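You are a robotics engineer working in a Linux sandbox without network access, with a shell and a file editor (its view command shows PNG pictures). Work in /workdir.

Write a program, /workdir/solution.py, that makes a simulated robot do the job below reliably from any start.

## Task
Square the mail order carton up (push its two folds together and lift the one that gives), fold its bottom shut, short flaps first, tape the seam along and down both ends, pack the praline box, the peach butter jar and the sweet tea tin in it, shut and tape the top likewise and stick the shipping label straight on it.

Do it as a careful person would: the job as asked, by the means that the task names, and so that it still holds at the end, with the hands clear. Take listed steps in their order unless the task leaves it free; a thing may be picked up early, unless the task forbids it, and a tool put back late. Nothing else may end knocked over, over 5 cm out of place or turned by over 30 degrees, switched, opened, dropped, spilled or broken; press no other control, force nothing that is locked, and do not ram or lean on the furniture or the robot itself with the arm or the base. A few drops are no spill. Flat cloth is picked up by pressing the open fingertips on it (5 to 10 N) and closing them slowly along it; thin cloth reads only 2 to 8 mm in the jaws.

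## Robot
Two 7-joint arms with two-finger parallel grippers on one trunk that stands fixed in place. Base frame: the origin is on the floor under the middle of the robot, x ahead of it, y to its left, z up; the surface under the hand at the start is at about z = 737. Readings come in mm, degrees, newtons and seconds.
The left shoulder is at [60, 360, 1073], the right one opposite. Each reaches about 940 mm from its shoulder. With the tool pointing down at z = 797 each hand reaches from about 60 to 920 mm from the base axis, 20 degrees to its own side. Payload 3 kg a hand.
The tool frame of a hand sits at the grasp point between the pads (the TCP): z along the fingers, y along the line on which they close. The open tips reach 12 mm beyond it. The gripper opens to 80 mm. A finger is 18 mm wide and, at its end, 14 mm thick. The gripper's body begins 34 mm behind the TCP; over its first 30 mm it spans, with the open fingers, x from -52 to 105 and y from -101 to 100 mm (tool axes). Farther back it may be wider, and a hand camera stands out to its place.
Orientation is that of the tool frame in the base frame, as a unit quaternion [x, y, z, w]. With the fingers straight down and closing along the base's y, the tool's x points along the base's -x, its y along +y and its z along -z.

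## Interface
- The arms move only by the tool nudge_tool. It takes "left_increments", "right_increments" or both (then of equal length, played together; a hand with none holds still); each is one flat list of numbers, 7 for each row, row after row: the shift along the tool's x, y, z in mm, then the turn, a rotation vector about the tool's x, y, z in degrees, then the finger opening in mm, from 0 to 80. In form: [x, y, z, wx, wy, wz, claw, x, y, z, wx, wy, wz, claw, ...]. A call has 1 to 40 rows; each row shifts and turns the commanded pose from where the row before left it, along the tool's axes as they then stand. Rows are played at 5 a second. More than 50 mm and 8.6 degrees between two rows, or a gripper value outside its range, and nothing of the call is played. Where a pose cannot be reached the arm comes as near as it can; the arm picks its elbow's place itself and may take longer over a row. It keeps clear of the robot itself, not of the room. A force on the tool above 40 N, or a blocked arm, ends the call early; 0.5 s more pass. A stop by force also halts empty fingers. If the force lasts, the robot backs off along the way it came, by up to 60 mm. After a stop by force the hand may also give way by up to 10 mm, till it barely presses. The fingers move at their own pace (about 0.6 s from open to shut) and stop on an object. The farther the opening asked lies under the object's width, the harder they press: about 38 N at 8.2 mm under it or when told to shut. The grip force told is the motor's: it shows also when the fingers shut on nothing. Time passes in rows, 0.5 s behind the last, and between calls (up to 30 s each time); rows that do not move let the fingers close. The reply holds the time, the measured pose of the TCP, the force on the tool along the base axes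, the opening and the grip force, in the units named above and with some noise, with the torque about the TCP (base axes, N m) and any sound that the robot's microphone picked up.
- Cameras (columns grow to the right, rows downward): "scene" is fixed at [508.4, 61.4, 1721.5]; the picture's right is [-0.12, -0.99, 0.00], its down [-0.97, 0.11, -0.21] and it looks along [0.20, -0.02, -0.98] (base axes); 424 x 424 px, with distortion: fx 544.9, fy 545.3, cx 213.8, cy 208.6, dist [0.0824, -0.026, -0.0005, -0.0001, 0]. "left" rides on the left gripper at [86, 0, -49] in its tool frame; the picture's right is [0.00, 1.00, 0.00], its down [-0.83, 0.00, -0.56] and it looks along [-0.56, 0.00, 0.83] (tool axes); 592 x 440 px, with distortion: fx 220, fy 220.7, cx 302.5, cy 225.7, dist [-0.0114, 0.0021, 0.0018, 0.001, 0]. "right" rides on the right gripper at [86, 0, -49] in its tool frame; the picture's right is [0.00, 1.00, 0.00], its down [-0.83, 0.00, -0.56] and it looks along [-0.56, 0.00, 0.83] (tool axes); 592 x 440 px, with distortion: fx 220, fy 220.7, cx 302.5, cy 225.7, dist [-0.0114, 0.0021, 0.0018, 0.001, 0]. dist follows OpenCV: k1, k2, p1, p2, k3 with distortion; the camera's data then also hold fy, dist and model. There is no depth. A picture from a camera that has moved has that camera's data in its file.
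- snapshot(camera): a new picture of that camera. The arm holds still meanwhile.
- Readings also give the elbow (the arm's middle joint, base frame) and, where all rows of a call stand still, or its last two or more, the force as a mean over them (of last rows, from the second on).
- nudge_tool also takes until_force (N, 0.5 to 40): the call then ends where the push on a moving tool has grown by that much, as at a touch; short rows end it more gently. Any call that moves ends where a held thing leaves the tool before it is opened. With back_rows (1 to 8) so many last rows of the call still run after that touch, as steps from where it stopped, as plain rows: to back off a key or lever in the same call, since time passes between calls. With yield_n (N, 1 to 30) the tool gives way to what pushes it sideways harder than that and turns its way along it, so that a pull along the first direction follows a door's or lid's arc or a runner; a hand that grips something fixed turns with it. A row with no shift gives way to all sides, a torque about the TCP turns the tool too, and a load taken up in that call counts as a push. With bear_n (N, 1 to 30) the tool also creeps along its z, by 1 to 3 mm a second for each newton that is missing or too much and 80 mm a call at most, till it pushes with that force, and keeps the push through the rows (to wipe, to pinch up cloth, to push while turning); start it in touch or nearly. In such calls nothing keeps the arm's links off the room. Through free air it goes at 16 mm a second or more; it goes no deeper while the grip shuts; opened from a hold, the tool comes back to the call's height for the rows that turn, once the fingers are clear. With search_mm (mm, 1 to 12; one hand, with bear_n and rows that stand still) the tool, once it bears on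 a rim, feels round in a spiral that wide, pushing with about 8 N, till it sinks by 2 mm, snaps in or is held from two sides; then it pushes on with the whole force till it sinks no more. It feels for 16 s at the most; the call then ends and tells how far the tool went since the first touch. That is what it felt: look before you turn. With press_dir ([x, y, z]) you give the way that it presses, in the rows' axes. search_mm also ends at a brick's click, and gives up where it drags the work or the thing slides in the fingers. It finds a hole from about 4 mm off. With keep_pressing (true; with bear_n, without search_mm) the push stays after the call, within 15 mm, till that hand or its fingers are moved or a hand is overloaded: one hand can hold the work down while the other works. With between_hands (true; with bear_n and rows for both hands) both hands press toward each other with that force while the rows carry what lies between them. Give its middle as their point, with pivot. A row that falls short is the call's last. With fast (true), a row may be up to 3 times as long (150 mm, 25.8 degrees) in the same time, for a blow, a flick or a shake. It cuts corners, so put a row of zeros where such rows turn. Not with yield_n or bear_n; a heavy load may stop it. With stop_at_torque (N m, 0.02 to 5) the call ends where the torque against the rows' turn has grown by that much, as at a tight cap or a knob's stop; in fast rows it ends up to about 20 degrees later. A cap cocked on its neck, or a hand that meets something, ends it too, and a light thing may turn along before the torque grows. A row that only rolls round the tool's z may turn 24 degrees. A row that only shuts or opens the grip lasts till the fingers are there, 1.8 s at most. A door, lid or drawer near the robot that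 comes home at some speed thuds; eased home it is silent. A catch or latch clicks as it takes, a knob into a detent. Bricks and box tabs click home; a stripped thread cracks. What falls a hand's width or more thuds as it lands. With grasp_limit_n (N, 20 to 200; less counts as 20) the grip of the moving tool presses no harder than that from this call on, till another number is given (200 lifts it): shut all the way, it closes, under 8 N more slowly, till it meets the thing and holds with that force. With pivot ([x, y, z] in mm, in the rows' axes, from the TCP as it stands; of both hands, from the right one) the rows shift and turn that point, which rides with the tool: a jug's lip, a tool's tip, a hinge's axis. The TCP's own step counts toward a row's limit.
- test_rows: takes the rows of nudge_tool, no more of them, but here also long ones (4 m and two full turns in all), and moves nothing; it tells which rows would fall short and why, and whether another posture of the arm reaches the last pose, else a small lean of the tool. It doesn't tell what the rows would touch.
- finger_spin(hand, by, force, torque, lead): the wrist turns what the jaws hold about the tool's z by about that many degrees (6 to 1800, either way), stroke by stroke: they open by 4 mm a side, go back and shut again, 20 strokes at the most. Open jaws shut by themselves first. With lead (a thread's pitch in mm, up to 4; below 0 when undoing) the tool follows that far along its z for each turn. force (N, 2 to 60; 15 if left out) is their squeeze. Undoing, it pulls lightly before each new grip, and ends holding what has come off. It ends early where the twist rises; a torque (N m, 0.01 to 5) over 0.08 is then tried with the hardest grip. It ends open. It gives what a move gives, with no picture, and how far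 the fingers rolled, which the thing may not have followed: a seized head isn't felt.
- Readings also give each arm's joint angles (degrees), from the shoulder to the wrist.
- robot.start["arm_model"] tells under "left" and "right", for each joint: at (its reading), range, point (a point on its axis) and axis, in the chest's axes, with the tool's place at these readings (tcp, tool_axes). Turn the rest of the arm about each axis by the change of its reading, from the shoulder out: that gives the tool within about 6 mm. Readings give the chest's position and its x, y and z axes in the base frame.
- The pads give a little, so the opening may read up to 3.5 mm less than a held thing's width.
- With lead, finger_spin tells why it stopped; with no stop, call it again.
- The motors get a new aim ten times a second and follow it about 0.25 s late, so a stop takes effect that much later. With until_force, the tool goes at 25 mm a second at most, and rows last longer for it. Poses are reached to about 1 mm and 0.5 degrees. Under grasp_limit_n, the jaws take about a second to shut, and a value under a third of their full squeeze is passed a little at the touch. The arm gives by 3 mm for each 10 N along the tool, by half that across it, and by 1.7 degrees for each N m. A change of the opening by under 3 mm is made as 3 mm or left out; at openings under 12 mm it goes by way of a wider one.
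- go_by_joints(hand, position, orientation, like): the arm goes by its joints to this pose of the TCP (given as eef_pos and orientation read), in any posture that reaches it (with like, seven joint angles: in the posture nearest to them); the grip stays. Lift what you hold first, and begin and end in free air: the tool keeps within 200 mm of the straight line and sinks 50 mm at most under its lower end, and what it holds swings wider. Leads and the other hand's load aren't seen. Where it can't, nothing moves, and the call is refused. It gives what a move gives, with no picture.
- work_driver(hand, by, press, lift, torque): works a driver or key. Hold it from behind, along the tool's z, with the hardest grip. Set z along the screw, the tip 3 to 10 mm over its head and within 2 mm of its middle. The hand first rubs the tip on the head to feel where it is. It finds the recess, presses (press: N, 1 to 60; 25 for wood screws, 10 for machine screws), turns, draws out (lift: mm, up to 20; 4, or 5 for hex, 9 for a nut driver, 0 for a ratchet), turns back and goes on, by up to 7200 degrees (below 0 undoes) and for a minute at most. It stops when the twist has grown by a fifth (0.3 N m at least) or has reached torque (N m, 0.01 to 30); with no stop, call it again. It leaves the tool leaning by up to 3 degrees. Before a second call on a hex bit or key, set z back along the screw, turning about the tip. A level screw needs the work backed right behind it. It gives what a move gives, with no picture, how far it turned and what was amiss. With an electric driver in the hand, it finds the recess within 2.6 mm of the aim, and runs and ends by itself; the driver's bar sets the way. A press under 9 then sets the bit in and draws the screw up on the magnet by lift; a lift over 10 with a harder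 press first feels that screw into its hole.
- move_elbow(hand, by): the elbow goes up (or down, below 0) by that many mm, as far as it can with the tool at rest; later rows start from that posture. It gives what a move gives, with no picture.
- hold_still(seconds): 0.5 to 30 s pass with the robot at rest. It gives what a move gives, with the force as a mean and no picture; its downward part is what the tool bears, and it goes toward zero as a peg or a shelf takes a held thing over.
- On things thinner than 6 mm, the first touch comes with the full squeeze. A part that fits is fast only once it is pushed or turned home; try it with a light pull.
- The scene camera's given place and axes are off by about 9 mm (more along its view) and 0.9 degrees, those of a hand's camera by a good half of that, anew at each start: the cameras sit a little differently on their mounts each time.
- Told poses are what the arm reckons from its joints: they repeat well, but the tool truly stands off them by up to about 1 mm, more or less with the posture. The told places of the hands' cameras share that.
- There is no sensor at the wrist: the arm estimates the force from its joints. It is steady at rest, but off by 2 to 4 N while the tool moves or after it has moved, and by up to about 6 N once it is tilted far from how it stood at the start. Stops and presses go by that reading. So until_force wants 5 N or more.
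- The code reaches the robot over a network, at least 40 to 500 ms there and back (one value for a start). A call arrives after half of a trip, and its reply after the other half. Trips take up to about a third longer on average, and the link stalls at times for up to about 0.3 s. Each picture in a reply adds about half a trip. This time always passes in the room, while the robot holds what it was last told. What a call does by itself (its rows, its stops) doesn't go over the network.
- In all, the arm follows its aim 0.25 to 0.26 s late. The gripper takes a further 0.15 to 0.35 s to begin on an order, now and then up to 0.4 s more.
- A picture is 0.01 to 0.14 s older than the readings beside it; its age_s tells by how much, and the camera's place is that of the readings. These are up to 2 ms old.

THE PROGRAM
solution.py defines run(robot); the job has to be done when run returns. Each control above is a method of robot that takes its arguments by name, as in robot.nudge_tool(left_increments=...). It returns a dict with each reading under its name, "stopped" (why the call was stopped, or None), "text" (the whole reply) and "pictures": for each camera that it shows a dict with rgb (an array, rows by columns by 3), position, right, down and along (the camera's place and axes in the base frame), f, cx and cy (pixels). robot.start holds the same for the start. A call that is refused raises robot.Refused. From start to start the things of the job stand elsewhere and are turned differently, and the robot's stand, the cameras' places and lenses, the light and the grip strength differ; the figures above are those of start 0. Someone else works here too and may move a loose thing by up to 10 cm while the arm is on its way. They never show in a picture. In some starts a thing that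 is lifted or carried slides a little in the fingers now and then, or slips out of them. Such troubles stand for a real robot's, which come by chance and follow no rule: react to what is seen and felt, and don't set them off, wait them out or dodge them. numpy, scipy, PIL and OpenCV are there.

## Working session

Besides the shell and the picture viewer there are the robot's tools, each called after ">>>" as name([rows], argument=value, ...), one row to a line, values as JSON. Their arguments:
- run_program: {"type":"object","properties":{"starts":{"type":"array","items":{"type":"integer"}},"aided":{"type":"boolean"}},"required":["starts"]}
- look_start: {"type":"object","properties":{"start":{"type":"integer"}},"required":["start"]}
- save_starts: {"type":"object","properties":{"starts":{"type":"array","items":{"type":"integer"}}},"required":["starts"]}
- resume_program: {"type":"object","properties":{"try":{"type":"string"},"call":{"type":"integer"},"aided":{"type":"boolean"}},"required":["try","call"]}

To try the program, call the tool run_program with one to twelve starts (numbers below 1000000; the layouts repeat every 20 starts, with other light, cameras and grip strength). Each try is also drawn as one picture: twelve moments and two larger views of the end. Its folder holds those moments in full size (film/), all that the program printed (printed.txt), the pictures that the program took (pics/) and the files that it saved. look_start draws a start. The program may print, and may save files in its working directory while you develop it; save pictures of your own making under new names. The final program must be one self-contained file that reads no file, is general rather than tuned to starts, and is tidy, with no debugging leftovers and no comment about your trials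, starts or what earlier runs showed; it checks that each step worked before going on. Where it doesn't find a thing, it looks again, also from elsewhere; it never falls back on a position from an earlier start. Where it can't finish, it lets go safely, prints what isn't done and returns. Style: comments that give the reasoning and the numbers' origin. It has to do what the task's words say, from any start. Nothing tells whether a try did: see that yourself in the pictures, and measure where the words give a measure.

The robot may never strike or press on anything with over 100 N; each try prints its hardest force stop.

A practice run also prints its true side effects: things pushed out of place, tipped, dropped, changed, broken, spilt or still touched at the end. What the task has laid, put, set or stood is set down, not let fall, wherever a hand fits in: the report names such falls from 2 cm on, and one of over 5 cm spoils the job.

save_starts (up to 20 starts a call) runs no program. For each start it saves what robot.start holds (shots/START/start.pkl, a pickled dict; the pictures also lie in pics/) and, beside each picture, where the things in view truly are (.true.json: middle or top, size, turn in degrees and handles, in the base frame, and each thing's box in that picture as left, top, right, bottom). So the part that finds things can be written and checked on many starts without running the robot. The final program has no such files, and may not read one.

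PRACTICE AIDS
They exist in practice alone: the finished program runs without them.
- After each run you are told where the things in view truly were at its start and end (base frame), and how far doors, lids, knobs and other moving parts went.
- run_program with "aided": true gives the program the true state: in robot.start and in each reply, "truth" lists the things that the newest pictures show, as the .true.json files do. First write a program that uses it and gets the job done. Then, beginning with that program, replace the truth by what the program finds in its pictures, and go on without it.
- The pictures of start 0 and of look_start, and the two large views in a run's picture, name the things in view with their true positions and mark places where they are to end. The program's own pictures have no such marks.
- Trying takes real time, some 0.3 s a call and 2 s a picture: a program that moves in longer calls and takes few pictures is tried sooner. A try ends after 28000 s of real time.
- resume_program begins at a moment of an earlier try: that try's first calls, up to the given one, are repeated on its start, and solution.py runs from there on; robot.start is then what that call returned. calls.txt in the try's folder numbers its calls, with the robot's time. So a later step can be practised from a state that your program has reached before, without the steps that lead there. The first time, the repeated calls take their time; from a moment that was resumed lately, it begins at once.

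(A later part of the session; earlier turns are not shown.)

```bash
cd /workdir && cat prog/40_job.py | sed -n 1,420p
```

```text
# ======================================================================================
# The job
# ======================================================================================

TABLE_HEIGHT = 737                      # as told; the survey measures it
TABLE_CELLS = np.arange(0, 1500, 4.0), np.arange(-1500, 1500, 4.0)
ROLLER = np.array([142.3, -50.8, 29.0])     # the gun's roller, in the middle of the tape

# The gun is held at the front end of its handle, near its centre of mass, or it would droop.
GUN_GRIP = Pose(np.array([-33.0, -17.0, 23.0]), axes(-UP * cos(15) + heading(0) * sin(15), heading(180)), 44)


def gun_at(place, x, z, dip):
    """The right hand's pose with the roller's axle at (x, z) over the place's x axis. The gun
    stands upright; its nose points away from the robot, dipped by that angle."""
    nose = place.ex * cos(dip) - UP * sin(dip)
    R = np.column_stack([nose, np.cross(-place.ey, nose), -place.ey])
    return Pose(place(x, 0, z) - R @ (ROLLER - GUN_GRIP.p), R @ GUN_GRIP.R)


class Job:
    def __init__(self, robot):
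        self.arms = Arms(robot)
        self.move = self.arms.move
        self.praline, self.jar, self.tin = self.goods = praline_box(), butter_jar(), tea_tin()
        self.gun, self.label = tape_gun(), label_on_feeder()
        self.on_table = [self.label, self.gun, *self.goods]
        self.table_z = TABLE_HEIGHT
        self.bare = None                # over TABLE_CELLS: where the survey saw bare table
        self.flat = self.edge = self.spot = self.tube = self.box = None
        self.gun_home = None
        self.taken_from = {}            # for each hand, the pose at which it took what it carries

    # ---------------------------------------------------------------------------------
    # Looking
    # ---------------------------------------------------------------------------------

    def survey(self):
        """Look at the table from five sides, calibrate the cameras and find everything."""
        for shift in (0, 100, -100):
            views = []
            for azimuth, slant, distance in ((180, 25, 430), (205, 52, 340), (140, 35, 300), (45, 38, 290), (90, 15, 320)):
                views += self.arms.look({hand: viewpoint(hand, np.array([665, hand * 240 - 60 + shift, TABLE_HEIGHT + 20]),
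                                                         azimuth, slant, distance) for hand in BOTH})
            mounts = calibrate(views, TABLE_HEIGHT)
            if mounts is None:
                continue
            self.arms.mounts = mounts
            self.table_z = np.mean([thing.shape.find(views, TABLE_HEIGHT + 3, free_height=True)[0].origin[2]
                                    for thing in (self.label, self.gun)])
            self.flat, flat_support = FLAT_CARTON.find(views, self.table_z)
            self.edge, edge_support = TABLE_EDGE.find(views, self.table_z)
            if all([self.spot_thing(thing, views) for thing in self.on_table]) and flat_support > 0.25 and edge_support > 0.4:
                self.map_table(views)
                return
        raise Trouble("not everything could be found on the table")

    def map_table(self, views):
        """Goods may be set where two views show wood, and in the gaps that the goods and their
        shadows leave in it."""
        cells = table_grid(*TABLE_CELLS, self.table_z)
        bare = np.uint8(sum(view.sample(view.tint(wood), cells) for view in views) > 1.5)
        by_goods = np.any([np.linalg.norm(cells - good.place.origin, axis=2) < 100 for good in self.goods], axis=0)
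        self.bare = bare | cv2.morphologyEx(bare, cv2.MORPH_CLOSE, np.ones((23, 23))) & by_goods

    def spot_thing(self, thing, views, near=None):
        place, support = thing.shape.find(views, self.table_z, near)
        if support > thing.least_support:
            if thing.place is not None and thing in self.goods:     # keep the same one of its like sides ahead
                period = {self.praline: 180, self.tin: 90, self.jar: 1e-3}[thing]
                place = Place(place.origin, thing.place.yaw + wrap(place.yaw - thing.place.yaw, period))
            thing.place = place
        return support > thing.least_support

    def hand_beside(self, thing):
        return LEFT if thing.place.origin[1] > self.spot.origin[1] else RIGHT

    def see_again(self, thing, hand):
        if not self.spot_thing(thing, self.arms.look({hand: []}), thing.place):
            self.seek(thing)

    def seek(self, thing):
        """Find a thing that is no longer where it was, from further and further away."""
        hand = self.hand_beside(thing)
        target = np.minimum(thing.place.origin, [700, np.inf, np.inf])
        for distance in (400, 500):
            views = [view for azimuth in (170, 130, 90) for view in self.arms.look({hand: viewpoint(hand, target, azimuth, 30, distance)})]
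            if self.spot_thing(thing, views):
                return
        raise Trouble(f"the {thing.name} cannot be found")

    def watching(self, hand, azimuth=105):
        """The pose from which a hand looks at the carton; it is clear of every flap."""
        place, height = (self.box, self.box.hinge - 30) if self.box else (self.spot, 100)
        return viewpoint(hand, place(0, 0, height), azimuth, 42, 360)

    def parked(self, hand):
        return self.watching(hand).moved(hand * 90 * self.spot.ey - 50 * self.spot.ex)

    def see_box(self, expected=None, holder=None, leeway=28):
        """Measure the carton's place and its flaps' angles, which should lie within the leeway
        of those expected. A hand that holds the carton looks from where it is."""
        guess = self.box if expected is None else Carton(self.box, self.box.hinge, expected, self.box.corner)
        views = [self.arms.picture(holder)] if holder else []
        for azimuth, reach, swing, enough in ((105, 20, leeway, 0.28), (130, 48, 90, 0.28), (80, 120, leeway, 0.23)):
            views += self.arms.look({hand: self.watching(hand, azimuth) for hand in BOTH if hand != holder})
            box, support = guess.fitted(views, reach, swing)
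            if support > enough:
                self.box = box
                return box
        raise Trouble("the carton cannot be made out")

    def see_tube(self, hands=BOTH):
        """Measure the lying carton's place and how far it is open."""
        views = []
        for azimuth in (135, 100):
            views += self.arms.look({hand: viewpoint(hand, self.tube(-40, -20, 50), azimuth, 48, 380) for hand in hands})
            tube, support = self.tube.fitted(views)
            if support > 0.2:
                self.tube = tube
                return tube
        raise Trouble("the carton cannot be made out")

    def back_off(self):
        """Put back what is carried, let go of the rest and draw both hands out of the way."""
        for hand in (RIGHT, LEFT):
            self.arms.resync()
            if hand in self.arms.held and hand in self.taken_from:
                origin = self.taken_from[hand]
                self.travel(hand, origin, 16)
                self.put_down(hand, origin)
            self.taken_from.pop(hand, None)
            self.arms.release(hand, min(80, self.arms.pose(hand).opening + 14))
            if self.arms.aim[hand].p[2] < self.table_z + 280:
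                with contextlib.suppress(Unreachable):
                    self.move({hand: self.arms.aim[hand].backed(38)}, 10)       # out from between the flaps
                self.move({hand: self.over(self.arms.aim[hand])}, 16)
        for hand in BOTH if self.spot else ():
            self.travel(hand, self.parked(hand), 25)

    def recover(self):
        """After a mishap, free the hands and see anew where the things are."""
        self.back_off()
        if self.box:
            self.see_box(leeway=90)
        elif self.tube:
            self.see_tube()
        elif self.spot:
            self.survey()
        if self.gun_home:
            self.seek(self.gun)
        if self.spot:
            self.check_room()

    # ---------------------------------------------------------------------------------
    # Picking things up
    # ---------------------------------------------------------------------------------

    def obstacles(self, but, for_packing=False):
        """The blocks that the hands must miss: now, or once the carton stands ready for packing."""
        solids = [solid for thing in self.on_table if thing is not but for solid in thing.solids()]
        carton = Carton(self.box or self.spot, UPRIGHT, SPREAD) if for_packing else self.box or self.tube
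        if carton:
            points = carton.local(carton.figure().points)
            solids.append(block(*zip(points.min(0), points.max(0))).posed(carton.origin, carton.R))
        return solids

    def grasps(self, good, for_packing):
        """Grasps in a good's own frame. For packing it is held by its very top, since the palm
        is wider than the carton and stays above the rim. The low praline box only gets down to
        the floor when it is held off-centre and hangs at a slant."""
        height = good.size[2]
        if good is self.praline:
            styles = [(-29, -1, 23)] + ([] if for_packing else [(x, d, p) for x in (0, -20, 20, -35, 35) for d in (8, -5) for p in (0, 20, -20)])
        else:
            styles = [(0, 4, 0)] if for_packing else [(0, d, p) for d in (8, 0) for p in range(-42, 43, 14)]
        for yaw in range(0, 360, {self.praline: 180, self.tin: 90, self.jar: 30}[good]):
            x = heading(yaw)
            for offset, depth, pitch in styles:
                yield Pose(offset * x + (height - depth) * UP, axes(-UP * cos(pitch) + x * sin(pitch), x), 62)

    @staticmethod
    def ease(hand, pose, solids):
        """The least margin of a pose: clear of the solids, within reach and the wrist's range."""
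        margin = min(reach_left(hand, pose), 163 - abs(wrist_roll(hand, pose))) / 2
        return min(margin, clearance(hand_points(pose), solids)) if margin > 0 else margin

    def good_grasps(self, good, place, for_packing, margin=1.5):
        """The feasible (hand, grasp) pairs for a good at this place; easy, deep and upright ones first."""
        solids = self.obstacles(good, for_packing)
        rated = [(min(ease, 12) - 4 * grasp.R[2, 2] - 0.3 * grasp.p[2] - 0.05 * np.linalg.norm(grasp.p[:2]), hand, grasp)
                 for hand in BOTH if hand * self.spot.local(place.origin)[1] > -160 for grasp in self.grasps(good, for_packing)
                 if (ease := self.ease(hand, place.pose(grasp), solids)) > margin]
        return [(hand, grasp) for _, hand, grasp in sorted(rated, key=lambda r: -r[0])]

    def over(self, pose):
        """The pose at travelling height, above the carton's flaps."""
        return pose.raised(max(0, self.table_z + (300 if self.box else 220) - pose.p[2]))

    def travel(self, hand, pose, step=36):
        """Bring a hand over a pose; if its wrist would lock on the way, by the joints and higher up."""
        way = rolling_over(hand, self.over(self.arms.aim[hand]), self.over(pose))
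        if not self.arms.reaches(hand, way):
            with contextlib.suppress(Unreachable):
                self.move({hand: way[0].raised(100)}, step)
            self.arms.go_by_joints(hand, way[-1].raised(100), ELBOW_UP)
            way = way[-1]
        self.move({hand: way}, step, 6 if hand in self.arms.held else 8)

    def can_fetch(self, hand, pose, onward):
        return self.arms.reaches(hand, rolling_over(hand, self.over(self.arms.aim[hand]), self.over(pose)) + [pose, *onward])

    def take(self, thing, choose, width, squeeze):
        """Grip a thing; choose() gives the hand and the grasp for it where it now is. Someone may
        move it while the hand is on its way, so it is looked at twice on the way down."""
        for _ in range(6):
            hand, grasp = choose()
            pose = thing.place.pose(grasp)
            self.travel(hand, pose)
            for height in (120, 35):
                self.move({hand: pose.raised(height)}, 20)
                found = self.spot_thing(thing, self.arms.look({hand: []}), thing.place)
                planned, pose = pose, thing.place.pose(grasp)
                if not found or np.linalg.norm(pose.p - planned.p) > 8:
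                    break
            else:
                if not self.move({hand: [pose.raised(30), pose]}, 5, until_force=10) and self.arms.grip(hand, squeeze, width - 6, width + 6):
                    self.taken_from[hand] = pose.opened(0)
                    return hand, grasp
                self.arms.release(hand, grasp.opening)
            self.move({hand: self.over(planned)}, 25)
            self.see_again(thing, hand)
        raise Trouble(f"the {thing.name} cannot be gripped")

    def put_down(self, hand, pose, leeway=np.inf):
        """Lower what the hand holds until it stands, and let go. That should be at this pose,
        but it may have slid down in the fingers, so the last 30 mm go by feel."""
        if self.arms.aim[hand].p[2] > pose.p[2] + 30:
            self.move({hand: pose.raised(30).opened(0)}, 15)
        self.move({hand: pose.raised(-1).opened(0)}, 4, until_force=10)
        if self.arms.pose(hand).p[2] > pose.p[2] + leeway:
            raise Trouble("something is in the way")
        self.arms.release(hand, self.arms.held[hand] + 14)
        del self.taken_from[hand]
        self.move({hand: self.arms.aim[hand].raised(40)}, 10)

    # ---------------------------------------------------------------------------------
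    # Making room
    # ---------------------------------------------------------------------------------

    def make_room(self):
        """Choose where the carton is worked on, and set aside the goods that are in the way.

        The spot is at the table's edge, where both arms reach its far end. The hands need
        165 mm to its left before they are above the feeder, and 250 mm to its right."""
        fixed = np.vstack([solid.skin() for thing in (self.label, self.gun) for solid in thing.solids()])
        room = [block((-200, x), ys, (-500, 500)) for x, ys in ((200, (-110, 110)), (115, (-290, 208)), (-10, (-370, 232)))]

        def drawback(spot):
            y = spot.origin[1]
            margins = (clearance(spot.local(fixed), room), reach_left(RIGHT, gun_at(spot, 130, 200, 86)) - 22, 2 * (spot.yaw + 6 - 0.07 * y))
            return abs(y - 0.4 * self.flat.origin[1]) + 3 * abs(spot.yaw - self.edge.yaw) - 5 * np.minimum(margins, 0).sum()

        self.spot = min((self.edge.shifted(105, y, yaw) for y in steps(-600, 600, 5) for yaw in range(0, -15, -2)), key=drawback)
        self.clear_spot()

    def check_room(self):
        """See whether any goods have been moved, and if so into the hands' way."""
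        goods = [good for good in self.goods if good in self.on_table]
        if not goods:
            return
        views = self.arms.look({hand: viewpoint(hand, self.spot(0, hand * 290, 30), 150, 22, 380) for hand in BOTH})
        for good in goods:
            if not self.spot_thing(good, views, good.place):
                self.seek(good)
            if self.box and self.box.hinge == UPRIGHT and self.box.contains(good.place):
                self.on_table.remove(good)
        self.clear_spot(-4)

    def clear_spot(self, margin=0):
        swept = [(self.spot, (-140, 200), (-130, 135), 0),      # the carton while it is turned
                 (self.spot, (-145, 100), (-292, 212), 48),     # the palms beside it
                 (self.spot, (-66, -18), (-372, 234), 48),      # the cameras
                 (self.gun.place, (-85, 10), (-128, 94), 0)]    # the palm over the gun
        if not self.box:
            swept.append((self.spot, (-140, 115), (-280, 135), 0))      # the carton while it is squared
        for fraction in () if self.tube else steps(0, 1, 0.34):         # the flat carton and the hands on it
            place = self.flat.toward(self.spot.shifted(-17, -70), fraction)
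            swept += [(place, (-122, 122), (-172, 172), 0), (place, (-55, 5), (-200, 200), 0), (place, (-130, 80), (-200, 200), 48)]
        zones = [block(xs, ys, (lowest or -100, 500)).posed(place.origin, place.R) for place, xs, ys, lowest in swept]
        for good in (self.tin, self.jar, self.praline):
            if good in self.on_table and not (self.out_of_the_way(good, good.place, zones, margin)
                                              and self.good_grasps(good, good.place, True, 5 + margin / 2)):
                self.set_aside(good, zones)

    @staticmethod
    def out_of_the_way(good, place, solids, margin):
        return clearance(good.solids(place)[0].skin(), solids) > margin

    def on_bare_table(self, good, place):
        length, width, _ = good.size / 2 + 12
        foot = place.origin + patch(-length, length, -width, width, 0) @ place.R.T
        bare = self.bare[TABLE_CELLS[1].searchsorted(foot[:, 1]), TABLE_CELLS[0].searchsorted(foot[:, 0])]
        return bare.mean() > 0.97 and self.edge.local(foot)[:, 0].min() > 0

    def free_places(self, good, zones):
        """Places on bare table from which a good can be packed later, the nearest first."""
        others = self.obstacles(good)
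        places = [Place(self.spot(x, y, 0), good.place.yaw + spun)
                  for x in steps(-65, 160, 15) for y in steps(-600, 600, 15)
                  for spun in (0, 30, -30, 60, -60)]
        for place in sorted(places, key=lambda p: p.distance(good.place) + abs(p.yaw - good.place.yaw)):
            if (clearance(place.origin[None], zones + others) > 25 and self.on_bare_table(good, place)
                    and self.out_of_the_way(good, place, zones, 5) and self.out_of_the_way(good, place, others, 22)
                    and self.good_grasps(good, place, True, 12)):
                yield place

    def pushes(self, good):
        """Ways (first pose, shift) to push a good square on one of its sides to where it can be
        gripped, the shortest first. With the fingertips 26 mm above the table the goods slide
        rather than tip, and the palm passes over them."""
        hand, solids, place = self.hand_beside(good), self.obstacles(good), good.place
        for distance, side in itertools.product(range(30, 160, 20), range(4)):
            way = heading(place.yaw + 90 * side)
            goal = Place(place.origin + distance * way, place.yaw)
            if not (self.on_bare_table(good, goal) and self.good_grasps(good, goal, False, 5)
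                    and all(self.out_of_the_way(good, place.toward(goal, f), solids, 0) for f in (0.5, 1))):
                continue
            for (spun, opening), lean, tilt in itertools.product(((0, 20), (180, 20), (0, 0), (180, 0), (90, 0), (270, 0)),
                                                                 (0, 15, 30), (0, 15, -15)):
                R = turn(way, tilt) @ turn(np.cross(UP, way), lean) @ axes(-UP, turn(UP, spun) @ way)
                above = tip_at(place(0, 0, 26), R, opening)
                points = hand_points(above) - place.origin
                low = points[:, 2] < good.size[2] + 3
                start = above.moved(-(good.size[side % 2] / 2 + (points[low] @ way).max() + 6) * way)
                if not low[:len(HAND_BODY)].any() and all(self.ease(hand, start.moved(f * distance * way), solids) > 2 for f in (0, 0.5, 1)):
                    yield start, (distance + 6) * way

    def push_free(self, good):
        hand = self.hand_beside(good)
        for start, shift in self.pushes(good):
            if self.can_fetch(hand, start, [start.moved(shift)]):
                self.travel(hand, start)
                self.move({hand: start.raised(50)}, 20)
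                self.move({hand: [start, start.moved(shift)]}, 5, until_force=12)
                self.move({hand: self.over(self.arms.aim[hand]).opened(80)}, 15)
                good.place = Place(good.place.origin + shift, good.place.yaw)
                self.see_again(good, hand)
                return
        raise Trouble(f"no hand can get at the {good.name}")

    def set_aside(self, good, zones):
        goal, solids = None, self.obstacles(good)
        if not self.good_grasps(good, good.place, False, 3):
            self.push_free(good)

        def choose():
            nonlocal goal
            grasps = self.good_grasps(good, good.place, False)
            for goal in self.free_places(good, zones):
                for hand, grasp in grasps:
                    start, end = good.place.pose(grasp), goal.pose(grasp)
                    if self.ease(hand, end, solids) > 2 and self.can_fetch(hand, start, [end]):
                        return hand, grasp
            raise Trouble(f"there is no room for the {good.name}")

        hand, grasp = self.take(good, choose, 47, 20)
        start, end = good.place.pose(grasp).opened(0), goal.pose(grasp).opened(0)
        way = [good.place.toward(goal, f) for f in steps(0.1, 1, 0.1)]
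        swept = np.vstack([points for place in way for points in (good.solids(place)[0].skin(), hand_points(place.pose(grasp)))])
        free = clearance(swept + 15 * UP, solids) > 4
        lift = 20 if free else 95
        self.move({hand: [start.raised(lift), end.raised(lift), end.raised(12)]}, 20, 5)
        self.put_down(hand, end)
        good.place = goal
        self.move({hand: end.raised(120).opened(62)})
        self.see_again(good, hand)
        self.travel(hand, self.parked(hand))

    # ---------------------------------------------------------------------------------
    # Squaring the carton up
    # ---------------------------------------------------------------------------------

    @staticmethod
    def at_folds(poses, lean=5):
        """Paths for both hands that hold the tube by its folds, from (place, angle, squeeze)."""
        left, right = [], []
        for place, angle, squeeze in poses:
            left.append(tip_at(place(-25, 100 - squeeze, 3.5), leaning(place, LEFT, lean), 24, -1))
            right.append(tip_at(place(-25, squeeze - 100 - 140 * cos(angle), 3 + 140 * sin(angle)),
                                leaning(place, RIGHT, np.interp(angle, [20, 52], [lean, -10])), 24, -1))
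        return {LEFT: left, RIGHT: right}

    def open_carton(self):
        """Draw the flat carton to the table's edge, so that its lower flap sticks out 32 mm and can
        be pinched later. Then push the two folds together and lift the right one, which swings up
        about the end of the long wall that lies on the table.

        Fingers that lean over the carton keep it flat, and the hands clear of its neighbours;
        fingers that lean away from it open it."""
        place, goal = self.flat.shifted(0, 70), self.spot.shifted(-17, 0)
        apart = {hand: path[0] for hand, path in self.at_folds([(place, 2, -10)], -20).items()}
        flat, above = self.flat, {hand: pose.raised(140) for hand, pose in apart.items()}
        if flat.distance(FLAT_CARTON.find(self.arms.look(above), self.table_z, flat)[0]) > 8:
            self.survey()               # two views can take the table's edge for the carton's
            if flat.distance(self.flat) > 8:
                raise Trouble("the flat carton has been moved")
            self.move(above)
        self.move({hand: pose.raised(12) for hand, pose in apart.items()}, 16)
        self.arms.settle(BOTH)
        self.move(apart, 5)
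        if max(self.arms.lag(hand)[2] for hand in BOTH) > 5:
            raise Trouble("the fingers do not get down beside the flat carton")
        self.move(self.at_folds([(place, 2, 5)], -20), 4)
        self.move(self.at_folds([(place.toward(goal, f), 2, 5) for f in steps(0, 1, 0.1)], -20), 8)
        self.move(self.at_folds([(goal, 2, -4)], -20), 4)
        self.move(self.at_folds([(goal, 2, -4)]), spin=5)
        self.move(self.at_folds([(goal, 2, 12)]), 3)
```

```bash
cd /workdir && cat prog/40_job.py | sed -n 420,960p
```

```text
        self.move(self.at_folds([(goal, 2, 12)]), 3)
        # The arms give about 1 mm for 1.8 N: the squeeze goes from 22 N to 6 N as the tube opens.
        self.move(self.at_folds([(goal, a, np.interp(a, [15, 27, 39, 50], [12, 9, 6, 4])) for a in np.r_[steps(2, 16, 1.2), steps(18, 52, 2.6)]]))
        self.move(self.at_folds([(goal, a, (a - 28) / 6) for a in steps(52, 28, 3.4)]))
        self.move(self.at_folds([(goal, 28, -12)]), 3)
        self.move({hand: self.arms.aim[hand].moved(hand * 10 * goal.ey + 160 * UP) for hand in BOTH})
        self.tube = Tube(goal, 24)
        if self.see_tube().angle < 14:
            self.tube = None
            raise Trouble("the carton did not open")

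    def square_carton(self):
        """Hold the lower flap and push the right wall up. Creases spring back by about 45 degrees,
        so the wall is taken well past upright and held there."""
        self.check_room()
        tube = self.see_tube()
        pinch = Pose(tube(-106, 0, 2), axes(tube.ex, -tube.ey), 26)
        below = leaning(tube, RIGHT, 0)

        def at_wall(angle, away=0):
            if angle < 90:      # under the fold
                return tip_at(tube(0, -103 - away - 140 * cos(angle), 140 * sin(angle) - 14 - away), below, 24, -1)
            return tip_at(tube(0, -100 - 125 * cos(angle) - 3.5 * sin(angle), 3.5 + 125 * sin(angle) - 3.5 * cos(angle)), below, 24, -1)

        start = at_wall(tube.angle, 11)
        self.arms.set_posture(LEFT, ELBOW_OUT)
        self.move({LEFT: [Pose(tube(-190, 100, 150), axes(tube.ex - UP + 0.2 * tube.ey, UP), 26), pinch.backed(38)],
                   RIGHT: [start.raised(200), start.raised(60)]})
        self.move({LEFT: pinch, RIGHT: start}, 10)
        if not self.arms.grip(LEFT, 30, 1.5, 6):
            raise Trouble("the carton's lower flap is not in the fingers")
        angle, furthest = tube.angle - 4, 134
        for _ in range(5):
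            self.move({RIGHT: [at_wall(a) for a in steps(angle, furthest, 3.5)]})
            self.arms.wait(8)
            angle = 68
            self.move({RIGHT: [at_wall(a) for a in steps(furthest, angle, 7)] + [at_wall(angle).raised(120)]})
            self.tube = Tube(tube, 86)
            if self.see_tube([RIGHT]).angle > 86.5:
                return
            furthest = min(furthest + 1 + 0.8 * (90 - self.tube.angle), 152)
            self.move({RIGHT: [at_wall(angle).raised(120)]})
        raise Trouble("the carton does not stay square")

    def stand_carton_up(self):
        """Take the tube by its upper flap, let it swing under the hand and stand it on the spot,
        bottom up, the seam pointing away from the robot."""
        tube, spot = self.tube, self.spot
        self.arms.release(LEFT, 30)
        upper = Pose(tube(-108, -2 * HALF_WIDTH * cos(tube.angle), SKIN + 2 * HALF_WIDTH), axes(tube.ex, tube.ey), 30)
        self.move({LEFT: [self.arms.aim[LEFT].backed(38), upper.backed(42)._replace(R=axes(tube.ex, UP)), upper.backed(42)],
                   RIGHT: self.parked(RIGHT).moved(-60 * spot.ey)})
        self.move({LEFT: upper}, 15)
        if not self.arms.grip(LEFT, 30, 1.5, 6):
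            raise Trouble("the carton's upper flap is not in the fingers")
        down = Pose(spot(9, HALF_WIDTH, BOTTOM_UP + 57), axes(-UP, -spot.ex), 0)
        self.move({LEFT: [upper.raised(60).opened(0), down.raised(70)]}, 20, 6)
        self.arms.wait(1)
        self.move({LEFT: down.raised(5)}, 6)
        self.move({LEFT: down}, 2)
        self.arms.release(LEFT, 20)
        self.move({LEFT: down.raised(80).opened(20)}, 20)
        self.box = Carton(spot, BOTTOM_UP)

    # ---------------------------------------------------------------------------------
    # Folding the flaps
    # ---------------------------------------------------------------------------------

    def nearer_hand(self):
        return LEFT if self.box(HALF_LENGTH, 0, 0)[1] > 0 else RIGHT

    def crease_short_flap(self, hand, which, aside, orientation):
        """Fold a short flap a little past flat by its edge; it then rests at about 50 degrees."""
        flap, start = self.box.flap(which, aside), self.box.angles[which]

        def pressing(angle):
            R = turn(self.box.ey, -np.interp(angle, [0, 50], [8, 0]) if which == FAR else 0) @ orientation
            return tip_at(flap.by_edge(angle), R, 0, -np.sign(R[2, 0]))

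        self.move({hand: [pressing(start).raised(90), pressing(start).raised(15)], -hand: self.parked(-hand)})
        self.move({hand: pressing(start)}, 4)
        self.move({hand: [pressing(a) for a in steps(start, 100, 3.5)]})
        self.arms.wait(2)
        self.move({hand: [pressing(a) for a in (80, 65, 50)] + [pressing(48).raised(25)]}, 10)
        self.move({hand: pressing(48).raised(70)})

    def fold_short_bottom_flaps(self):
        """The empty carton is too light to be pushed sideways, so its flaps are steered by their
        edges from above, or held in a pinch."""
        hand = self.nearer_hand()
        for which in (NEAR, FAR):
            if self.box.angles[which] < FOLDED:
                # The palm goes between the long flaps; the lean lifts the camera over one of them.
                self.crease_short_flap(hand, which, -hand * 28, leaning(self.box.shifted(0, 0, -hand * 8), hand, 25, camera=-1))
                self.check_short_flap(which)

    def check_short_flap(self, which):
        if self.see_box((self.box.angles | {which: 48}).values()).angles[which] < FOLDED:
            raise Trouble(f"the {which} flap does not stay folded")

    def fold_long_bottom_flaps(self):
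        box, hand = self.box, self.nearer_hand()
        other = -hand

        def pinching(angle, x=-94):
            return Pose(box.flap(other, x).point(angle, 38), axes(box.ex, box.flap(other).along(angle)))

        def on_short_flaps(y, height):
            return tip_at(box(0, hand * y, box.hinge + height), leaning(box.shifted(0, 0, -hand * 5), hand, 19, camera=-1), 80, -1)

        def on_long_flap(which, angle):
            overlap = np.interp(angle, [20, 60, 90], [5, 3, 4])
            # While the second flap still stands, the palm has to lie along it.
            R = axes(-UP, -box.ex) if which == hand else leaning(box.shifted(0, 0, -hand * 18), hand, 0, camera=-1)
            return tip_at(box.flap(which).point(angle, FLAP, SKIN * sin(angle)) - overlap * UP, R)

        def crease(which, start):
            self.move({hand: [on_long_flap(which, a) for a in steps(start, 90, 4)]})
            self.arms.wait(3)
            self.move({hand: [on_long_flap(which, a) for a in (80, 70, 60, 50)] + [on_long_flap(which, 48).raised(45)]}, 12)

        halfway = Pose(box(-180, other * 200, box.hinge + 80), axes(0.7 * box.ex - UP + 0.5 * other * box.ey, UP), 36)
        start = box.angles[other]
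        if start < FOLDED:
            # One hand holds both short flaps down until the other has rolled a long flap over
            # them, and then takes that flap over.
            self.move({other: [halfway, pinching(start, -150)], hand: on_short_flaps(-10, 130)})
            self.move({other: pinching(start), hand: on_short_flaps(-10, 60)}, 12)
            if not self.arms.grip(other, 30, 1.5, 6):
                raise Trouble("the long flap is not in the fingers")
            self.move({hand: on_short_flaps(-10, -3)}, 5)
            self.move({other: [pinching(a) for a in steps(start, 42, 5)]})
            self.move({hand: [on_short_flaps(-5, 15), on_short_flaps(5, 55), on_short_flaps(5, 90).opened(0)]}, 8)
            self.move({other: [pinching(46), pinching(50)]})
            self.move({hand: [on_long_flap(other, 49).raised(45), on_long_flap(other, 49).raised(10)]})
            self.move({hand: on_long_flap(other, 49)}, 3)
            self.arms.release(other, 12)
            self.move({other: pinching(50, -150)}, 10)
            self.move({other: [pinching(0, -190).moved(other * 70 * box.ey), halfway.moved(other * 60 * box.ey + 30 * UP).opened(80)]})
            crease(other, 49)
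        start = box.angles[hand]
        self.move({hand: on_long_flap(hand, start).raised(25)}, 20)
        self.move({hand: on_long_flap(hand, start)}, 4)
        crease(hand, start)
        self.move({hand: self.arms.aim[hand].raised(60)})
        self.check_folded()

    def check_folded(self):
        angles = self.see_box((80, 80, 46, 46)).angles
        if min(angles[LEFT], angles[RIGHT]) < FOLDED or min(angles[NEAR], angles[FAR]) < 55:
            raise Trouble("the flaps do not lie in their order")

    def spread_top(self):
        """Bend the long flaps and the near one outward, to let the palm down to the rim."""
        box = self.box

        def long_flaps(angles, lift=0):
            paths = {}
            for hand in BOTH:
                R = leaning(box, hand, 15)
                paths[hand] = [tip_at(box.flap(hand).from_inside(a, R[:, 2], -2 * FINGER_HALF * R[:, 0]), R, 30, 1).raised(lift) for a in angles]
            return paths

        start = 10 + max(0, box.angles[LEFT], box.angles[RIGHT])
        self.move(long_flaps([start], 60))
        self.move(long_flaps([start]), 20)
        self.move(long_flaps(steps(start, -120, 7)))
        self.arms.wait(3)
        self.move(long_flaps((-90, -70, -50)), 10)
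        self.move(long_flaps([-50], 90))
        box = self.see_box((0, 0, -66, -66))

        def near_flap(angle):
            point = box.flap(NEAR, -30).from_inside(angle, -UP, 28 * box.ex) + 14 * box.ex
            return tip_at(point, leaning(box, RIGHT, 28), 0, 1)

        start = box.angles[NEAR] + 12
        self.move({LEFT: [self.on_rim(25).raised(110), self.on_rim(25).raised(18)], RIGHT: [near_flap(start).raised(70), near_flap(start)]}, 25)
        self.arms.press(LEFT, self.on_rim(25), 15)
        self.move({RIGHT: [near_flap(a) for a in steps(start, -105, 6)]})
        self.arms.wait(3)
        self.move({RIGHT: [near_flap(a) for a in (-85, -63, -42)]})
        self.move({hand: self.arms.aim[hand].moved(100 * UP + hand * 40 * box.ey) for hand in BOTH})
        angles = self.see_box(SPREAD).angles
        if max(angles[NEAR], angles[LEFT], angles[RIGHT]) > -35:
            raise Trouble("the top flaps do not stay spread")

    def on_rim(self, x):
        """The left hand on the left wall's rim, to pin the carton while a flap is pushed."""
        return tip_at(self.box(x, 75, self.box.top + 7), leaning(self.box, LEFT, 13), 80, 1)

    def fold_near_top_flap(self):
        """It is spread outward, so it is pushed up from outside while the carton is pinned."""
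        box = self.box

        def near_flap(angle):
            return box.flap(NEAR, -25).from_outside(angle, leaning(box, RIGHT, np.interp(angle, [70, 95], [30, 15]), np.interp(angle, [0, 90], [20, 0])))

        start = box.angles[NEAR]
        outside = near_flap(start).moved(-35 * box.ex)
        self.arms.set_posture(RIGHT, ELBOW_OUT)
        self.move({LEFT: [self.on_rim(42).raised(110), self.on_rim(42).raised(18)], RIGHT: [outside.raised(120), outside]}, 25)
        self.arms.press(LEFT, self.on_rim(42), 14)
        self.move({RIGHT: [near_flap(a) for a in steps(start, 70, 6)]})
        self.move({LEFT: [self.on_rim(42).raised(60), self.on_rim(42).moved(130 * UP + 80 * box.ey)]})
        self.move({RIGHT: [near_flap(a) for a in (80, 90, 100, 108)]})
        self.arms.wait(3)
        self.move({RIGHT: [near_flap(a) for a in (90, 70, 50, 35)] + [near_flap(35).raised(80)]})

    def fold_short_top_flaps(self):
        if self.box.angles[NEAR] < FOLDED:
            self.fold_near_top_flap()
            self.check_short_flap(NEAR)
        if self.box.angles[FAR] < FOLDED:
            hand = self.nearer_hand()
            self.crease_short_flap(hand, FAR, hand * 15, leaning(self.box, hand, 12))
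            self.check_short_flap(FAR)

    def fold_long_top_flaps(self):
        """The right hand holds both short flaps down until the left long flap lies on them."""
        box = self.box

        def long_flap(hand, angle):
            return box.flap(hand, -hand * 55).from_outside(angle, leaning(box, hand, 35))

        on_short_flaps = tip_at(box(-5, -25, box.hinge), leaning(box, RIGHT, 25), 80, 1)
        self.move({RIGHT: [on_short_flaps.raised(130), on_short_flaps.raised(75)], LEFT: self.parked(LEFT)})
        if box.angles[RIGHT] < 0:
            self.move({RIGHT: on_short_flaps.raised(-6)}, 8)
        for hand in BOTH:
            if hand == RIGHT:
                self.move({RIGHT: on_short_flaps.raised(70)}, 20)
            start = box.angles[hand] - 20
            outside = long_flap(hand, start).moved(hand * 35 * box.ey)
            self.move({hand: [outside.raised(80), outside, long_flap(hand, start)]}, 25)
            self.move({hand: [long_flap(hand, a) for a in steps(start, 92, 6)] + [long_flap(hand, 90).raised(-6)]})
        self.arms.wait(6)
        self.move({hand: [long_flap(hand, a) for a in (75, 60, 45, 30)] + [long_flap(hand, 30).raised(80)] for hand in BOTH})
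        self.check_folded()

    # ---------------------------------------------------------------------------------
    # Taping
    # ---------------------------------------------------------------------------------

    def hold_shut(self):
        """Press both long flaps down with the left hand, a finger on each, pitched back to leave
        room for the gun. It presses in the middle, or the tape's pull would tip the carton.

        The fingers come down outside the flaps' edges, for an edge sticks to a pad and then
        drags the carton aside."""
        box = self.box
        holding = tip_at(box(-17, 0, box.top), axes(-UP * cos(38) + box.ex * sin(38), UP), None, -1)
        wide = np.clip(2 * (HALF_WIDTH + 10 - FLAP * sin(min(box.angles[LEFT], box.angles[RIGHT]))), 64, 80)
        self.move({LEFT: [Pose(box(-30, 30, box.top + 140), axes(-UP + 0.4 * box.ex - 0.2 * box.ey, box.ey), wide), holding.raised(75)]})
        self.move({LEFT: holding.raised(12)}, 6)
        holding = holding.moved(5 * box.ey)     # the right palm will pass close by the left camera
        self.move({LEFT: holding.raised(5).opened(52)}, 2)
        self.arms.press(LEFT, holding, 10)
        box = self.see_box(SHUT, holder=LEFT)
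        if not -3 < box.local(holding.p)[1] < 15:
            raise Trouble("the fingers are not astride the seam")

    def tape(self):
        self.hold_shut()
        self.take_gun()
        self.lay_tape()
        self.put_gun_back()
        self.check_tape()

    def take_gun(self):
        """Bring the gun over the carton, nose down. There the left camera shows whether its roller
        is where the grip puts it. A gun that has slid in the fingers is put back and taken anew."""
        box, holding = self.box, self.arms.aim[LEFT]
        way_in = [gun_at(box, 134, box.top + 60, 60).moved(-150 * box.ey), gun_at(box, 120, box.top + 50, 86)]
        for leeway in (7, 8, 9, 10, 11):
            self.take(self.gun, lambda: (RIGHT, GUN_GRIP), 22, 200)
            self.gun_home = self.gun_home or self.gun.place
            self.move({RIGHT: self.arms.aim[RIGHT].raised(30), LEFT: holding}, 5)
            lifted = self.arms.aim[RIGHT].raised(60)
            self.move({RIGHT: [lifted, lifted._replace(p=box(20, -290, box.top + 110)), *way_in]}, 20, 6)
            self.move({RIGHT: gun_at(box, 84, box.top + 36, 92)}, 10)
            self.arms.wait(0.5)
            (aside, above), support = roller_offset(self.arms.picture(LEFT), box(84, 0, box.top + 36) + self.arms.lag(RIGHT), box.ey)
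            if support > 0.35 and max(aside, -above) < leeway:
                return
            self.move({RIGHT: way_in[::-1]}, 20, 6)
            self.put_gun_back()
        raise Trouble("the tape gun does not sit right in the fingers")

    def put_gun_back(self):
        home = self.gun_home.pose(GUN_GRIP).opened(0)
        self.travel(RIGHT, home, 25)
        self.put_down(RIGHT, home)
        self.gun.place = self.gun_home
        self.move({RIGHT: self.over(home).opened(80)})

    def check_tape(self):
        """One camera looks back at the far wall, the other at the near one; both see the seam."""
        box, hand = self.box, self.nearer_hand()
        beyond = Pose(box(160, hand * 15, box.top + 50), axes(-UP * cos(25) + box.ex * sin(25), heading(box.yaw + hand * 25)), 80)
        views = self.arms.look({hand: [self.watching(hand), beyond.raised(60), beyond], -hand: self.parked(-hand)})
        self.move({hand: [beyond.raised(60), self.parked(hand)]})
        views += self.arms.look({-hand: viewpoint(-hand, box(-60, 0, box.top), 150, 45, 260)})
        self.move({-hand: self.watching(-hand)})
        bare = [part for part, support in box.tape_support(views).items() if support < 0.45]
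        if bare:
            raise Trouble(f"no tape shows on the {' and the '.join(bare)}")

    def lay_tape(self):
        """Roll the tape up the far wall, along the seam and down the near wall, and cut it. It
        is heard to rip wherever it takes hold, and to snap when it is cut."""
        box, end = self.box, HALF_LENGTH + SKIN

        def gun(x, z, dip):
            return gun_at(box, x, box.top + z, dip)

        def touch_wall(side, z, dip):
            for gap in range(18, -4, -2):
                self.move({RIGHT: gun(side * (end + gap), z, dip)}, 3)
                if "rip" in self.arms.heard:
                    break
            return side * (end + gap)

        self.move({RIGHT: [gun(end + 25, 30, 86), gun(end + 24, -52, 86)]}, 10)
        far = touch_wall(1, -52, 86)
        # Sideways the gun gives about 1.4 mm a newton, so it is led well into the wall.
        self.move({RIGHT: [gun(far - into, z, dip) for into, z, dip in ((3, -50, 86), (5, -42, 85), (6, -5, 81))]}, 3)
        self.move({RIGHT: [gun(far + 6, -2, 86), gun(far + 8, 8, 88), gun(end + 8, 16, 90), gun(end - 8, 16, 94)]}, 3)
        self.arms.press(RIGHT, gun(end - 8, 11, 94), 3)
        self.move({RIGHT: self.arms.aim[RIGHT].moved(-18 * box.ex)}, 5)
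        if self.arms.pose(RIGHT).opening > self.arms.held[RIGHT] + 5:
            raise Trouble("the tape gun has caught on the carton")
        rolling = self.arms.aim[RIGHT].raised(self.arms.lag(RIGHT)[2] - 4)

        # The roller now keeps the flaps down; the left hand makes way and pins the carton at its side.
        beside = tip_at(box(-20, 58, box.top), leaning(box, LEFT, 35), 80, 1)
        astride = self.arms.aim[LEFT]
        self.move({LEFT: [astride.raised(12), astride.moved(45 * UP - 30 * box.ex), astride.moved(box.R @ [-60, 120, 70]),
                          Pose(box(-70, 130, box.top + 70), axes(-UP + 0.4 * box.ex - 0.5 * box.ey, box.ey), 80),
                          beside.raised(40), beside.raised(8)]}, 25)
        self.arms.press(LEFT, beside, 9)
        self.move({RIGHT: [rolling, rolling.moved(-176 * box.ex)]}, 5)
        self.move({RIGHT: [gun(-end - 16 * sin(a), 16 * cos(a), 94 - 0.95 * a) for a in steps(0, 90, 15)] + [gun(-end - 20, -15, 6)]}, 10, 4)
        near = touch_wall(-1, -15, 6)
        self.move({RIGHT: [gun(near + 2, -25, 6), gun(near + 2, -54, 6)]}, 4)
        self.move({RIGHT: gun(near - 5, -54, 6)}, 3)
        # Raising the handle swings the blade, 26 mm from the roller's axle, against the tape.
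        for dip, gap in ((40, 3), (50, 3), (55, 3), (60, 2), (64, 1), (68, -1), (70, -3)):
            self.move({RIGHT: gun(near - gap - max(0, 26 * cos(116 - dip) - 12), -54, dip)}, 40, 2)
            if "snap" in self.arms.heard:
                break
        self.move({RIGHT: gun(-end - 50, -58, dip)}, 4)
        self.move({RIGHT: gun(-end - 50, 60, dip)}, 20)
        self.move({RIGHT: gun(-end, 80, dip).moved(-250 * box.ey), LEFT: beside.raised(120)})

    # ---------------------------------------------------------------------------------
    # Turning the carton over, packing, labelling
    # ---------------------------------------------------------------------------------

    def turn_over(self):
        """Turn the carton over between the fingertips of both hands. The wrists have to stay
        above the table, so it goes in two quarter turns, with a new hold while it rests on its
        end wall."""
        self.check_room()
        box = self.see_box(SHUT)

        def hold(way, gap, step):
            """way: (x, z, angle) of the point between the hands; gap: from the tips to the walls."""
            paths = {hand: [] for hand in BOTH}
            for (x, z, angle), hand in itertools.product(way, BOTH):
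                tilt = 13 * cos(angle)      # lifts the wrists; from 17 degrees on the pads lose their hold
                R = turn(box.ey, angle) @ turn(box.ex, hand * tilt) @ axes(-hand * box.ey, -UP)
                paths[hand].append(tip_at(box(x, hand * (HALF_WIDTH + SKIN + gap + FINGER_HALF * abs(sin(tilt))), z), R, 40))
            self.move(paths, step)

        def carry(way, step):
            hold(way, -7, step)             # a squeeze of 13 N
            if (self.arms.lag(LEFT) - self.arms.lag(RIGHT)) @ box.ey < 6:
                raise Trouble("the carton is not between the hands")

        self.move({hand: Pose(box(-60, hand * 130, 240), leaning(box, hand, 45), 40) for hand in BOTH})
        hold([(-60, 190, 0)], 25, 40)
        hold([(-60, 152, 0)], 12, 40)
        carry([(-60, 152, 0)], 3)
        carry([(-60, 190, 0)], 12)
        carry([(a - 60, 190 + min(1.1 * a, 47), a) for a in steps(0, 75, 15)], 20)
        carry([(32, 220, 90), (32, 175, 90)], 15)
        carry([(32, 164, 90)], 3)
        hold([(32, 164, 90), (-35, 146, 90)], 6, 10)
        carry([(-35, 146, 90)], 3)
        carry([(-35, 178, 90)] + [(0.8 * a - 107, 190, a) for a in steps(105, 180, 15)] + [(37, 103, 180)], 20)
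        carry([(37, 91, 180)], 3)
        hold([(37, 91, 180)], 10, 5)
        self.move({hand: [Pose(box(0, hand * 130, 150), axes(-UP - 3 * hand * box.ey, UP), 30),
                          Pose(box(0, hand * 150, 260), axes(-UP - 0.7 * hand * box.ey, -box.ex))] for hand in BOTH})
        self.box = Carton(box, UPRIGHT)

    def packing_pose(self, good, hand):
        box = self.box
        if good is self.praline:
            return Pose(box(36, 0, 68), axes(-UP, -box.ex))
        side = LEFT if good is self.tin else RIGHT
        height = FLOOR + (good.size[2] - 4) * cos(13) + 26 * sin(13)
        return Pose(box(-43, side * 33, height), axes(-UP * cos(13) - box.ex * sin(13), hand * box.ey))

    def pack_good(self, good):
        def carrying(hand, grasp):
            return rolling_over(hand, good.place.pose(grasp).opened(0).raised(160), self.packing_pose(good, hand).raised(155))

        def choose():
            for hand, grasp in self.good_grasps(good, good.place, True):
                if self.can_fetch(hand, good.place.pose(grasp), carrying(hand, grasp)):
                    return hand, grasp
            raise Trouble(f"the {good.name} is out of reach")

        hand, grasp = self.take(good, choose, 47, 20)
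        end = self.packing_pose(good, hand)
        self.move({hand: [self.arms.aim[hand].raised(40), *carrying(hand, grasp)], -hand: self.parked(-hand)})
        self.put_down(hand, end.raised(1), leeway=18)
        for pose in (end.raised(170).opened(80), viewpoint(hand, end.p, 130, 5, 280)):
            place, support = good.shape.find(self.arms.look({hand: pose}), self.table_z + FLOOR, Place(end.p, self.box.yaw))
            # The walls hide a part of its outline, so less support will do than on the table.
            if support > 0.6 * good.least_support and self.box.contains(place):
                self.on_table.remove(good)
                self.see_box()
                return
        raise Trouble(f"the {good.name} does not show in the carton")

    def pack(self):
        for good in self.goods:
            if good in self.on_table:
                self.pack_good(good)

    def see_label(self):
        for _ in range(4):
            before = self.label.place
            views = self.arms.look({LEFT: [self.parked(LEFT), viewpoint(LEFT, before(-20, 0, 75), 150, 50, 230)]})
            if not self.spot_thing(self.label, views, before):
                self.seek(self.label)
            elif before.distance(self.label.place) < 8:
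                return
        raise Trouble("the label cannot be made out on its feeder")

    def peeling(self):
        """The poses before the label, pinching its free end (which has no glue), and with the
        label drawn up and back off the feeder."""
        place = self.label.place
        pinch = Pose(place(-44.5, 0, 92), axes(place.ex * cos(35) - UP * sin(35), place.ey), 40)
        return pinch.moved(-40 * place.ex - 7 * UP), pinch, pinch.moved(58 * UP - 89 * place.ex).opened(0)

    def make_way_to_label(self):
        """The hand comes at the label low down. If the parcel is in its way, push it along the
        table's edge with two spread fingers, which keep it from turning."""
        before, pinch, peeled = self.peeling()
        swept = np.vstack([hand_points(pose) for pose in (before, pinch, pinch.toward(peeled, 0.5), peeled)])
        for _ in range(3):
            box = self.see_box(SHUT)
            parcel = standing(2 * HALF_LENGTH, 2 * HALF_WIDTH, box.top)
            if parcel.gap(box.local(swept)) > 10:
                return
            shift = next(s for s in itertools.count(0, 5) if parcel.gap(box.local(swept + s * self.edge.ey)) > 22)
            beside = tip_at(box(0, HALF_WIDTH + 12, 64), leaning(box, LEFT, 15), 80, -1)
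            self.move({LEFT: [beside.raised(120), beside.raised(55)], RIGHT: self.parked(RIGHT)})
            self.move({LEFT: [beside, beside.moved(-(shift + 10) * self.edge.ey)]}, 5)
            self.box = Carton(Place(box.origin - shift * self.edge.ey, box.yaw), UPRIGHT, SHUT)
            self.move({LEFT: self.arms.aim[LEFT].moved(20 * box.ey + 120 * UP)}, 15)
        raise Trouble("the parcel stays in the way to the label")

    def peel_label(self):
        before, pinch, peeled = self.peeling()
        self.arms.set_posture(LEFT, ELBOW_OUT)
        self.move({LEFT: before.raised(100)})
        self.move({LEFT: before}, 10)
        # The closing fingers tilt the label's end up, so the hand rises with it.
        self.move({LEFT: [pinch.raised(-below).opened(12 + 4 * below) for below in range(7, -1, -1)]}, 5)
        if not self.arms.grip(LEFT, 200, -1, 2):
            raise Trouble("the fingers do not shut on the label")
        self.move({LEFT: peeled}, 4)

    def label_skew(self):
        """Paper is too thin to be felt in the fingers, so the right camera checks that it hangs
        there, and at what angle."""
        tool = self.arms.pose(LEFT)

        def hanging(x):
            return HANGING_LABEL.posed(tool.p + tool.R @ [x[0], 0, x[1]], tool.R @ turn([0, 1, 0], x[2]) @ turn([1, 0, 0], x[3]))

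        for azimuth in (75, 95):
            views = self.arms.look({RIGHT: viewpoint(RIGHT, tool.backed(-60).p, azimuth, 60, 260)})
            x, support = max((refine(views, hanging, [0, 0, skew, droop], [2, 2, 2, 3]) for skew in (-10, 0, 10) for droop in (0, 10)),
                             key=lambda fit: fit[1])
            if support > 0.35:
                return x[2]
        raise Trouble("the label is not in the fingers")

    def stick_label(self):
        """Set the label's far end on the carton, swing the rest down about it and dab it fast.
        As on the instruction sheet it lies lengthwise beside the seam."""
        self.see_label()
        self.make_way_to_label()
        self.see_label()
        self.peel_label()
        box = self.box
        middle = Place(box(0, -33, box.top), box.yaw)

        def laying(angle, skew=0):
            # The first 28 mm of the label follow the fingers, the other 78 mm lean on its far end.
            R = axes(box.ex * cos(50) - UP * sin(50), box.ey) @ turn([0, 1, 0], -skew)
            return Pose(middle(55 - 78 * cos(angle) - 28 * cos(50), 0, 78 * sin(angle) + 28 * sin(50)), R)

        def dabbing(x):
            return tip_at(middle(x, 0, -4), leaning(box, RIGHT, 0))     # 7 N

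        aside = self.parked(RIGHT).moved(-80 * box.ey)
        self.move({LEFT: [self.arms.aim[LEFT].raised(90), laying(59).raised(27)], RIGHT: aside}, 20)
        skew = self.label_skew()
        skew = skew if abs(skew) > 6 else 0                             # the picture tells it to 3 degrees
        self.move({LEFT: laying(59, skew).raised(27), RIGHT: aside})
        self.move({LEFT: laying(59, skew)}, 5)
        self.move({LEFT: [laying(a, skew) for a in steps(59, 1, 5)]})
        self.arms.release(LEFT, 14)
        self.move({LEFT: laying(1, skew).backed(25)}, 3)
        self.move({LEFT: [self.arms.aim[LEFT].raised(100), self.arms.aim[LEFT].moved(200 * UP + 250 * box.ey), self.parked(LEFT)]})
        self.move({RIGHT: [dabbing(39).raised(70), dabbing(39).raised(20)]})
        self.move({RIGHT: [dabbing(x).raised(h) for x in (39, 13, -13, -39) for h in (16, 4, 0, 0, 0, 16)]}, 9)
        self.move({RIGHT: dabbing(-39).raised(100)})

    def check_label(self):
        box = self.see_box()
        views = [self.arms.picture(hand) for hand in BOTH]
        top = Place(box(0, 0, box.top), box.yaw)
        place, support = STUCK_LABEL.find(views, top.origin[2], top)
        paper = place.origin + patch(-45, 45, -28, 28, 0) @ place.R.T
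        if support < 0.4 or max(view.sample(view.tint(grey), paper).mean() for view in views) < 0.5:
            raise Trouble("the label does not show on the carton")
        if abs(wrap(place.yaw - box.yaw, 180)) > 5:
            raise Trouble("the label is crooked")
```

```bash
cd /workdir && cat prog/90_run.py; cat tools/build.py; cat tools/ed.py
```

```text
STEPS = (("find the things", Job.survey),
         ("make room for the carton", Job.make_room),
         ("open the carton", Job.open_carton),
         ("square it up", Job.square_carton),
         ("stand it up", Job.stand_carton_up),
         ("see it stand bottom up", Job.see_box),
         ("fold the short bottom flaps", Job.fold_short_bottom_flaps),
         ("fold the long bottom flaps", Job.fold_long_bottom_flaps),
         ("tape the bottom", Job.tape),
         ("turn the carton over", Job.turn_over),
         ("see it stand upright", Job.see_box),
         ("spread the top flaps", Job.spread_top),
         ("pack the goods", Job.pack),
         ("fold the short top flaps", Job.fold_short_top_flaps),
         ("fold the long top flaps", Job.fold_long_top_flaps),
         ("tape the top", Job.tape),
         ("stick the label on", Job.stick_label),
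         ("see the label sit straight", Job.check_label))
ATTEMPTS = 4


def attempt(job, task, step, mishaps):
    """Do a step; after a mishap, take stock and do it again. Tells whether it got done."""
    for count in range(ATTEMPTS):
        try:
            if count:
                job.recover()
            step(job)
            return True
        except mishaps as mishap:
            print(f"Trying to {task}: {mishap}.")
    return False


def run(robot):
    job, mishaps = Job(robot), (Trouble, robot.Refused)
    for index, (task, step) in enumerate(STEPS):
        if not attempt(job, task, step, mishaps):
            print("Not done:", "; ".join(task for task, _ in STEPS[index:]))
            try:
                job.back_off()
            except mishaps as mishap:
                print(f"The hands could not be drawn clear: {mishap}.")
            return
    print("The parcel is packed, taped and labelled.")
"""build.py [final] [last=N] [cheat=1] [resume=RUN:STAGE]"""
import sys,glob,pickle,zlib,base64
A=dict(a.split('=') if '=' in a else (a,1) for a in sys.argv[1:])
src=''.join(open(f).read() for f in sorted(glob.glob('/workdir/prog/[0-9]*.py')))
if 'final' not in A:
    R=None
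    if 'resume' in A:
        run,st=A['resume'].split(':'); s=pickle.load(open(f'/workdir/runs/{run}/dev.pkl','rb'))['stages'][int(st)]; print('resume',run,'call',s[1]); R=base64.b64encode(zlib.compress(pickle.dumps(s))).decode()
    src+=open('/workdir/prog/dev.py').read()+f"MOCK=None; LAST={A.get('last',99)}; CHEAT={A.get('cheat',0)}; RESUME={R!r}\n"
    if 'extra' in A: src+=open(A['extra']).read()
open('/workdir/solution.py','w').write(src)
"""tiny edit helper: sub(file, old, new)"""
import glob
def sub(old,new,n=1):
    hit=[f for f in glob.glob('/workdir/prog/*.py') if old in open(f).read()]
    assert len(hit)==1,(hit,old[:60]); s=open(hit[0]).read(); assert n==0 or s.count(old)==n,(s.count(old),old[:60]); open(hit[0],'w').write(s.replace(old,new))
def method(name,new,indent=4):
    """replace a whole def (up to the next line with the same or less indentation)"""
    import re
    head='\n'+' '*indent+f'def {name}('
    hit=[f for f in glob.glob('/workdir/prog/[0-9]*.py') if head in open(f).read()]; assert len(hit)==1,(name,hit)
    s=open(hit[0]).read(); assert s.count(head)==1,name; a=s.index(head)+1
    m=re.search(r'\n+(?= {0,%d}[^ \n])|\n*\Z'%indent,s[a:]); open(hit[0],'w').write(s[:a]+new.strip('\n')+s[a+m.start():])
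```

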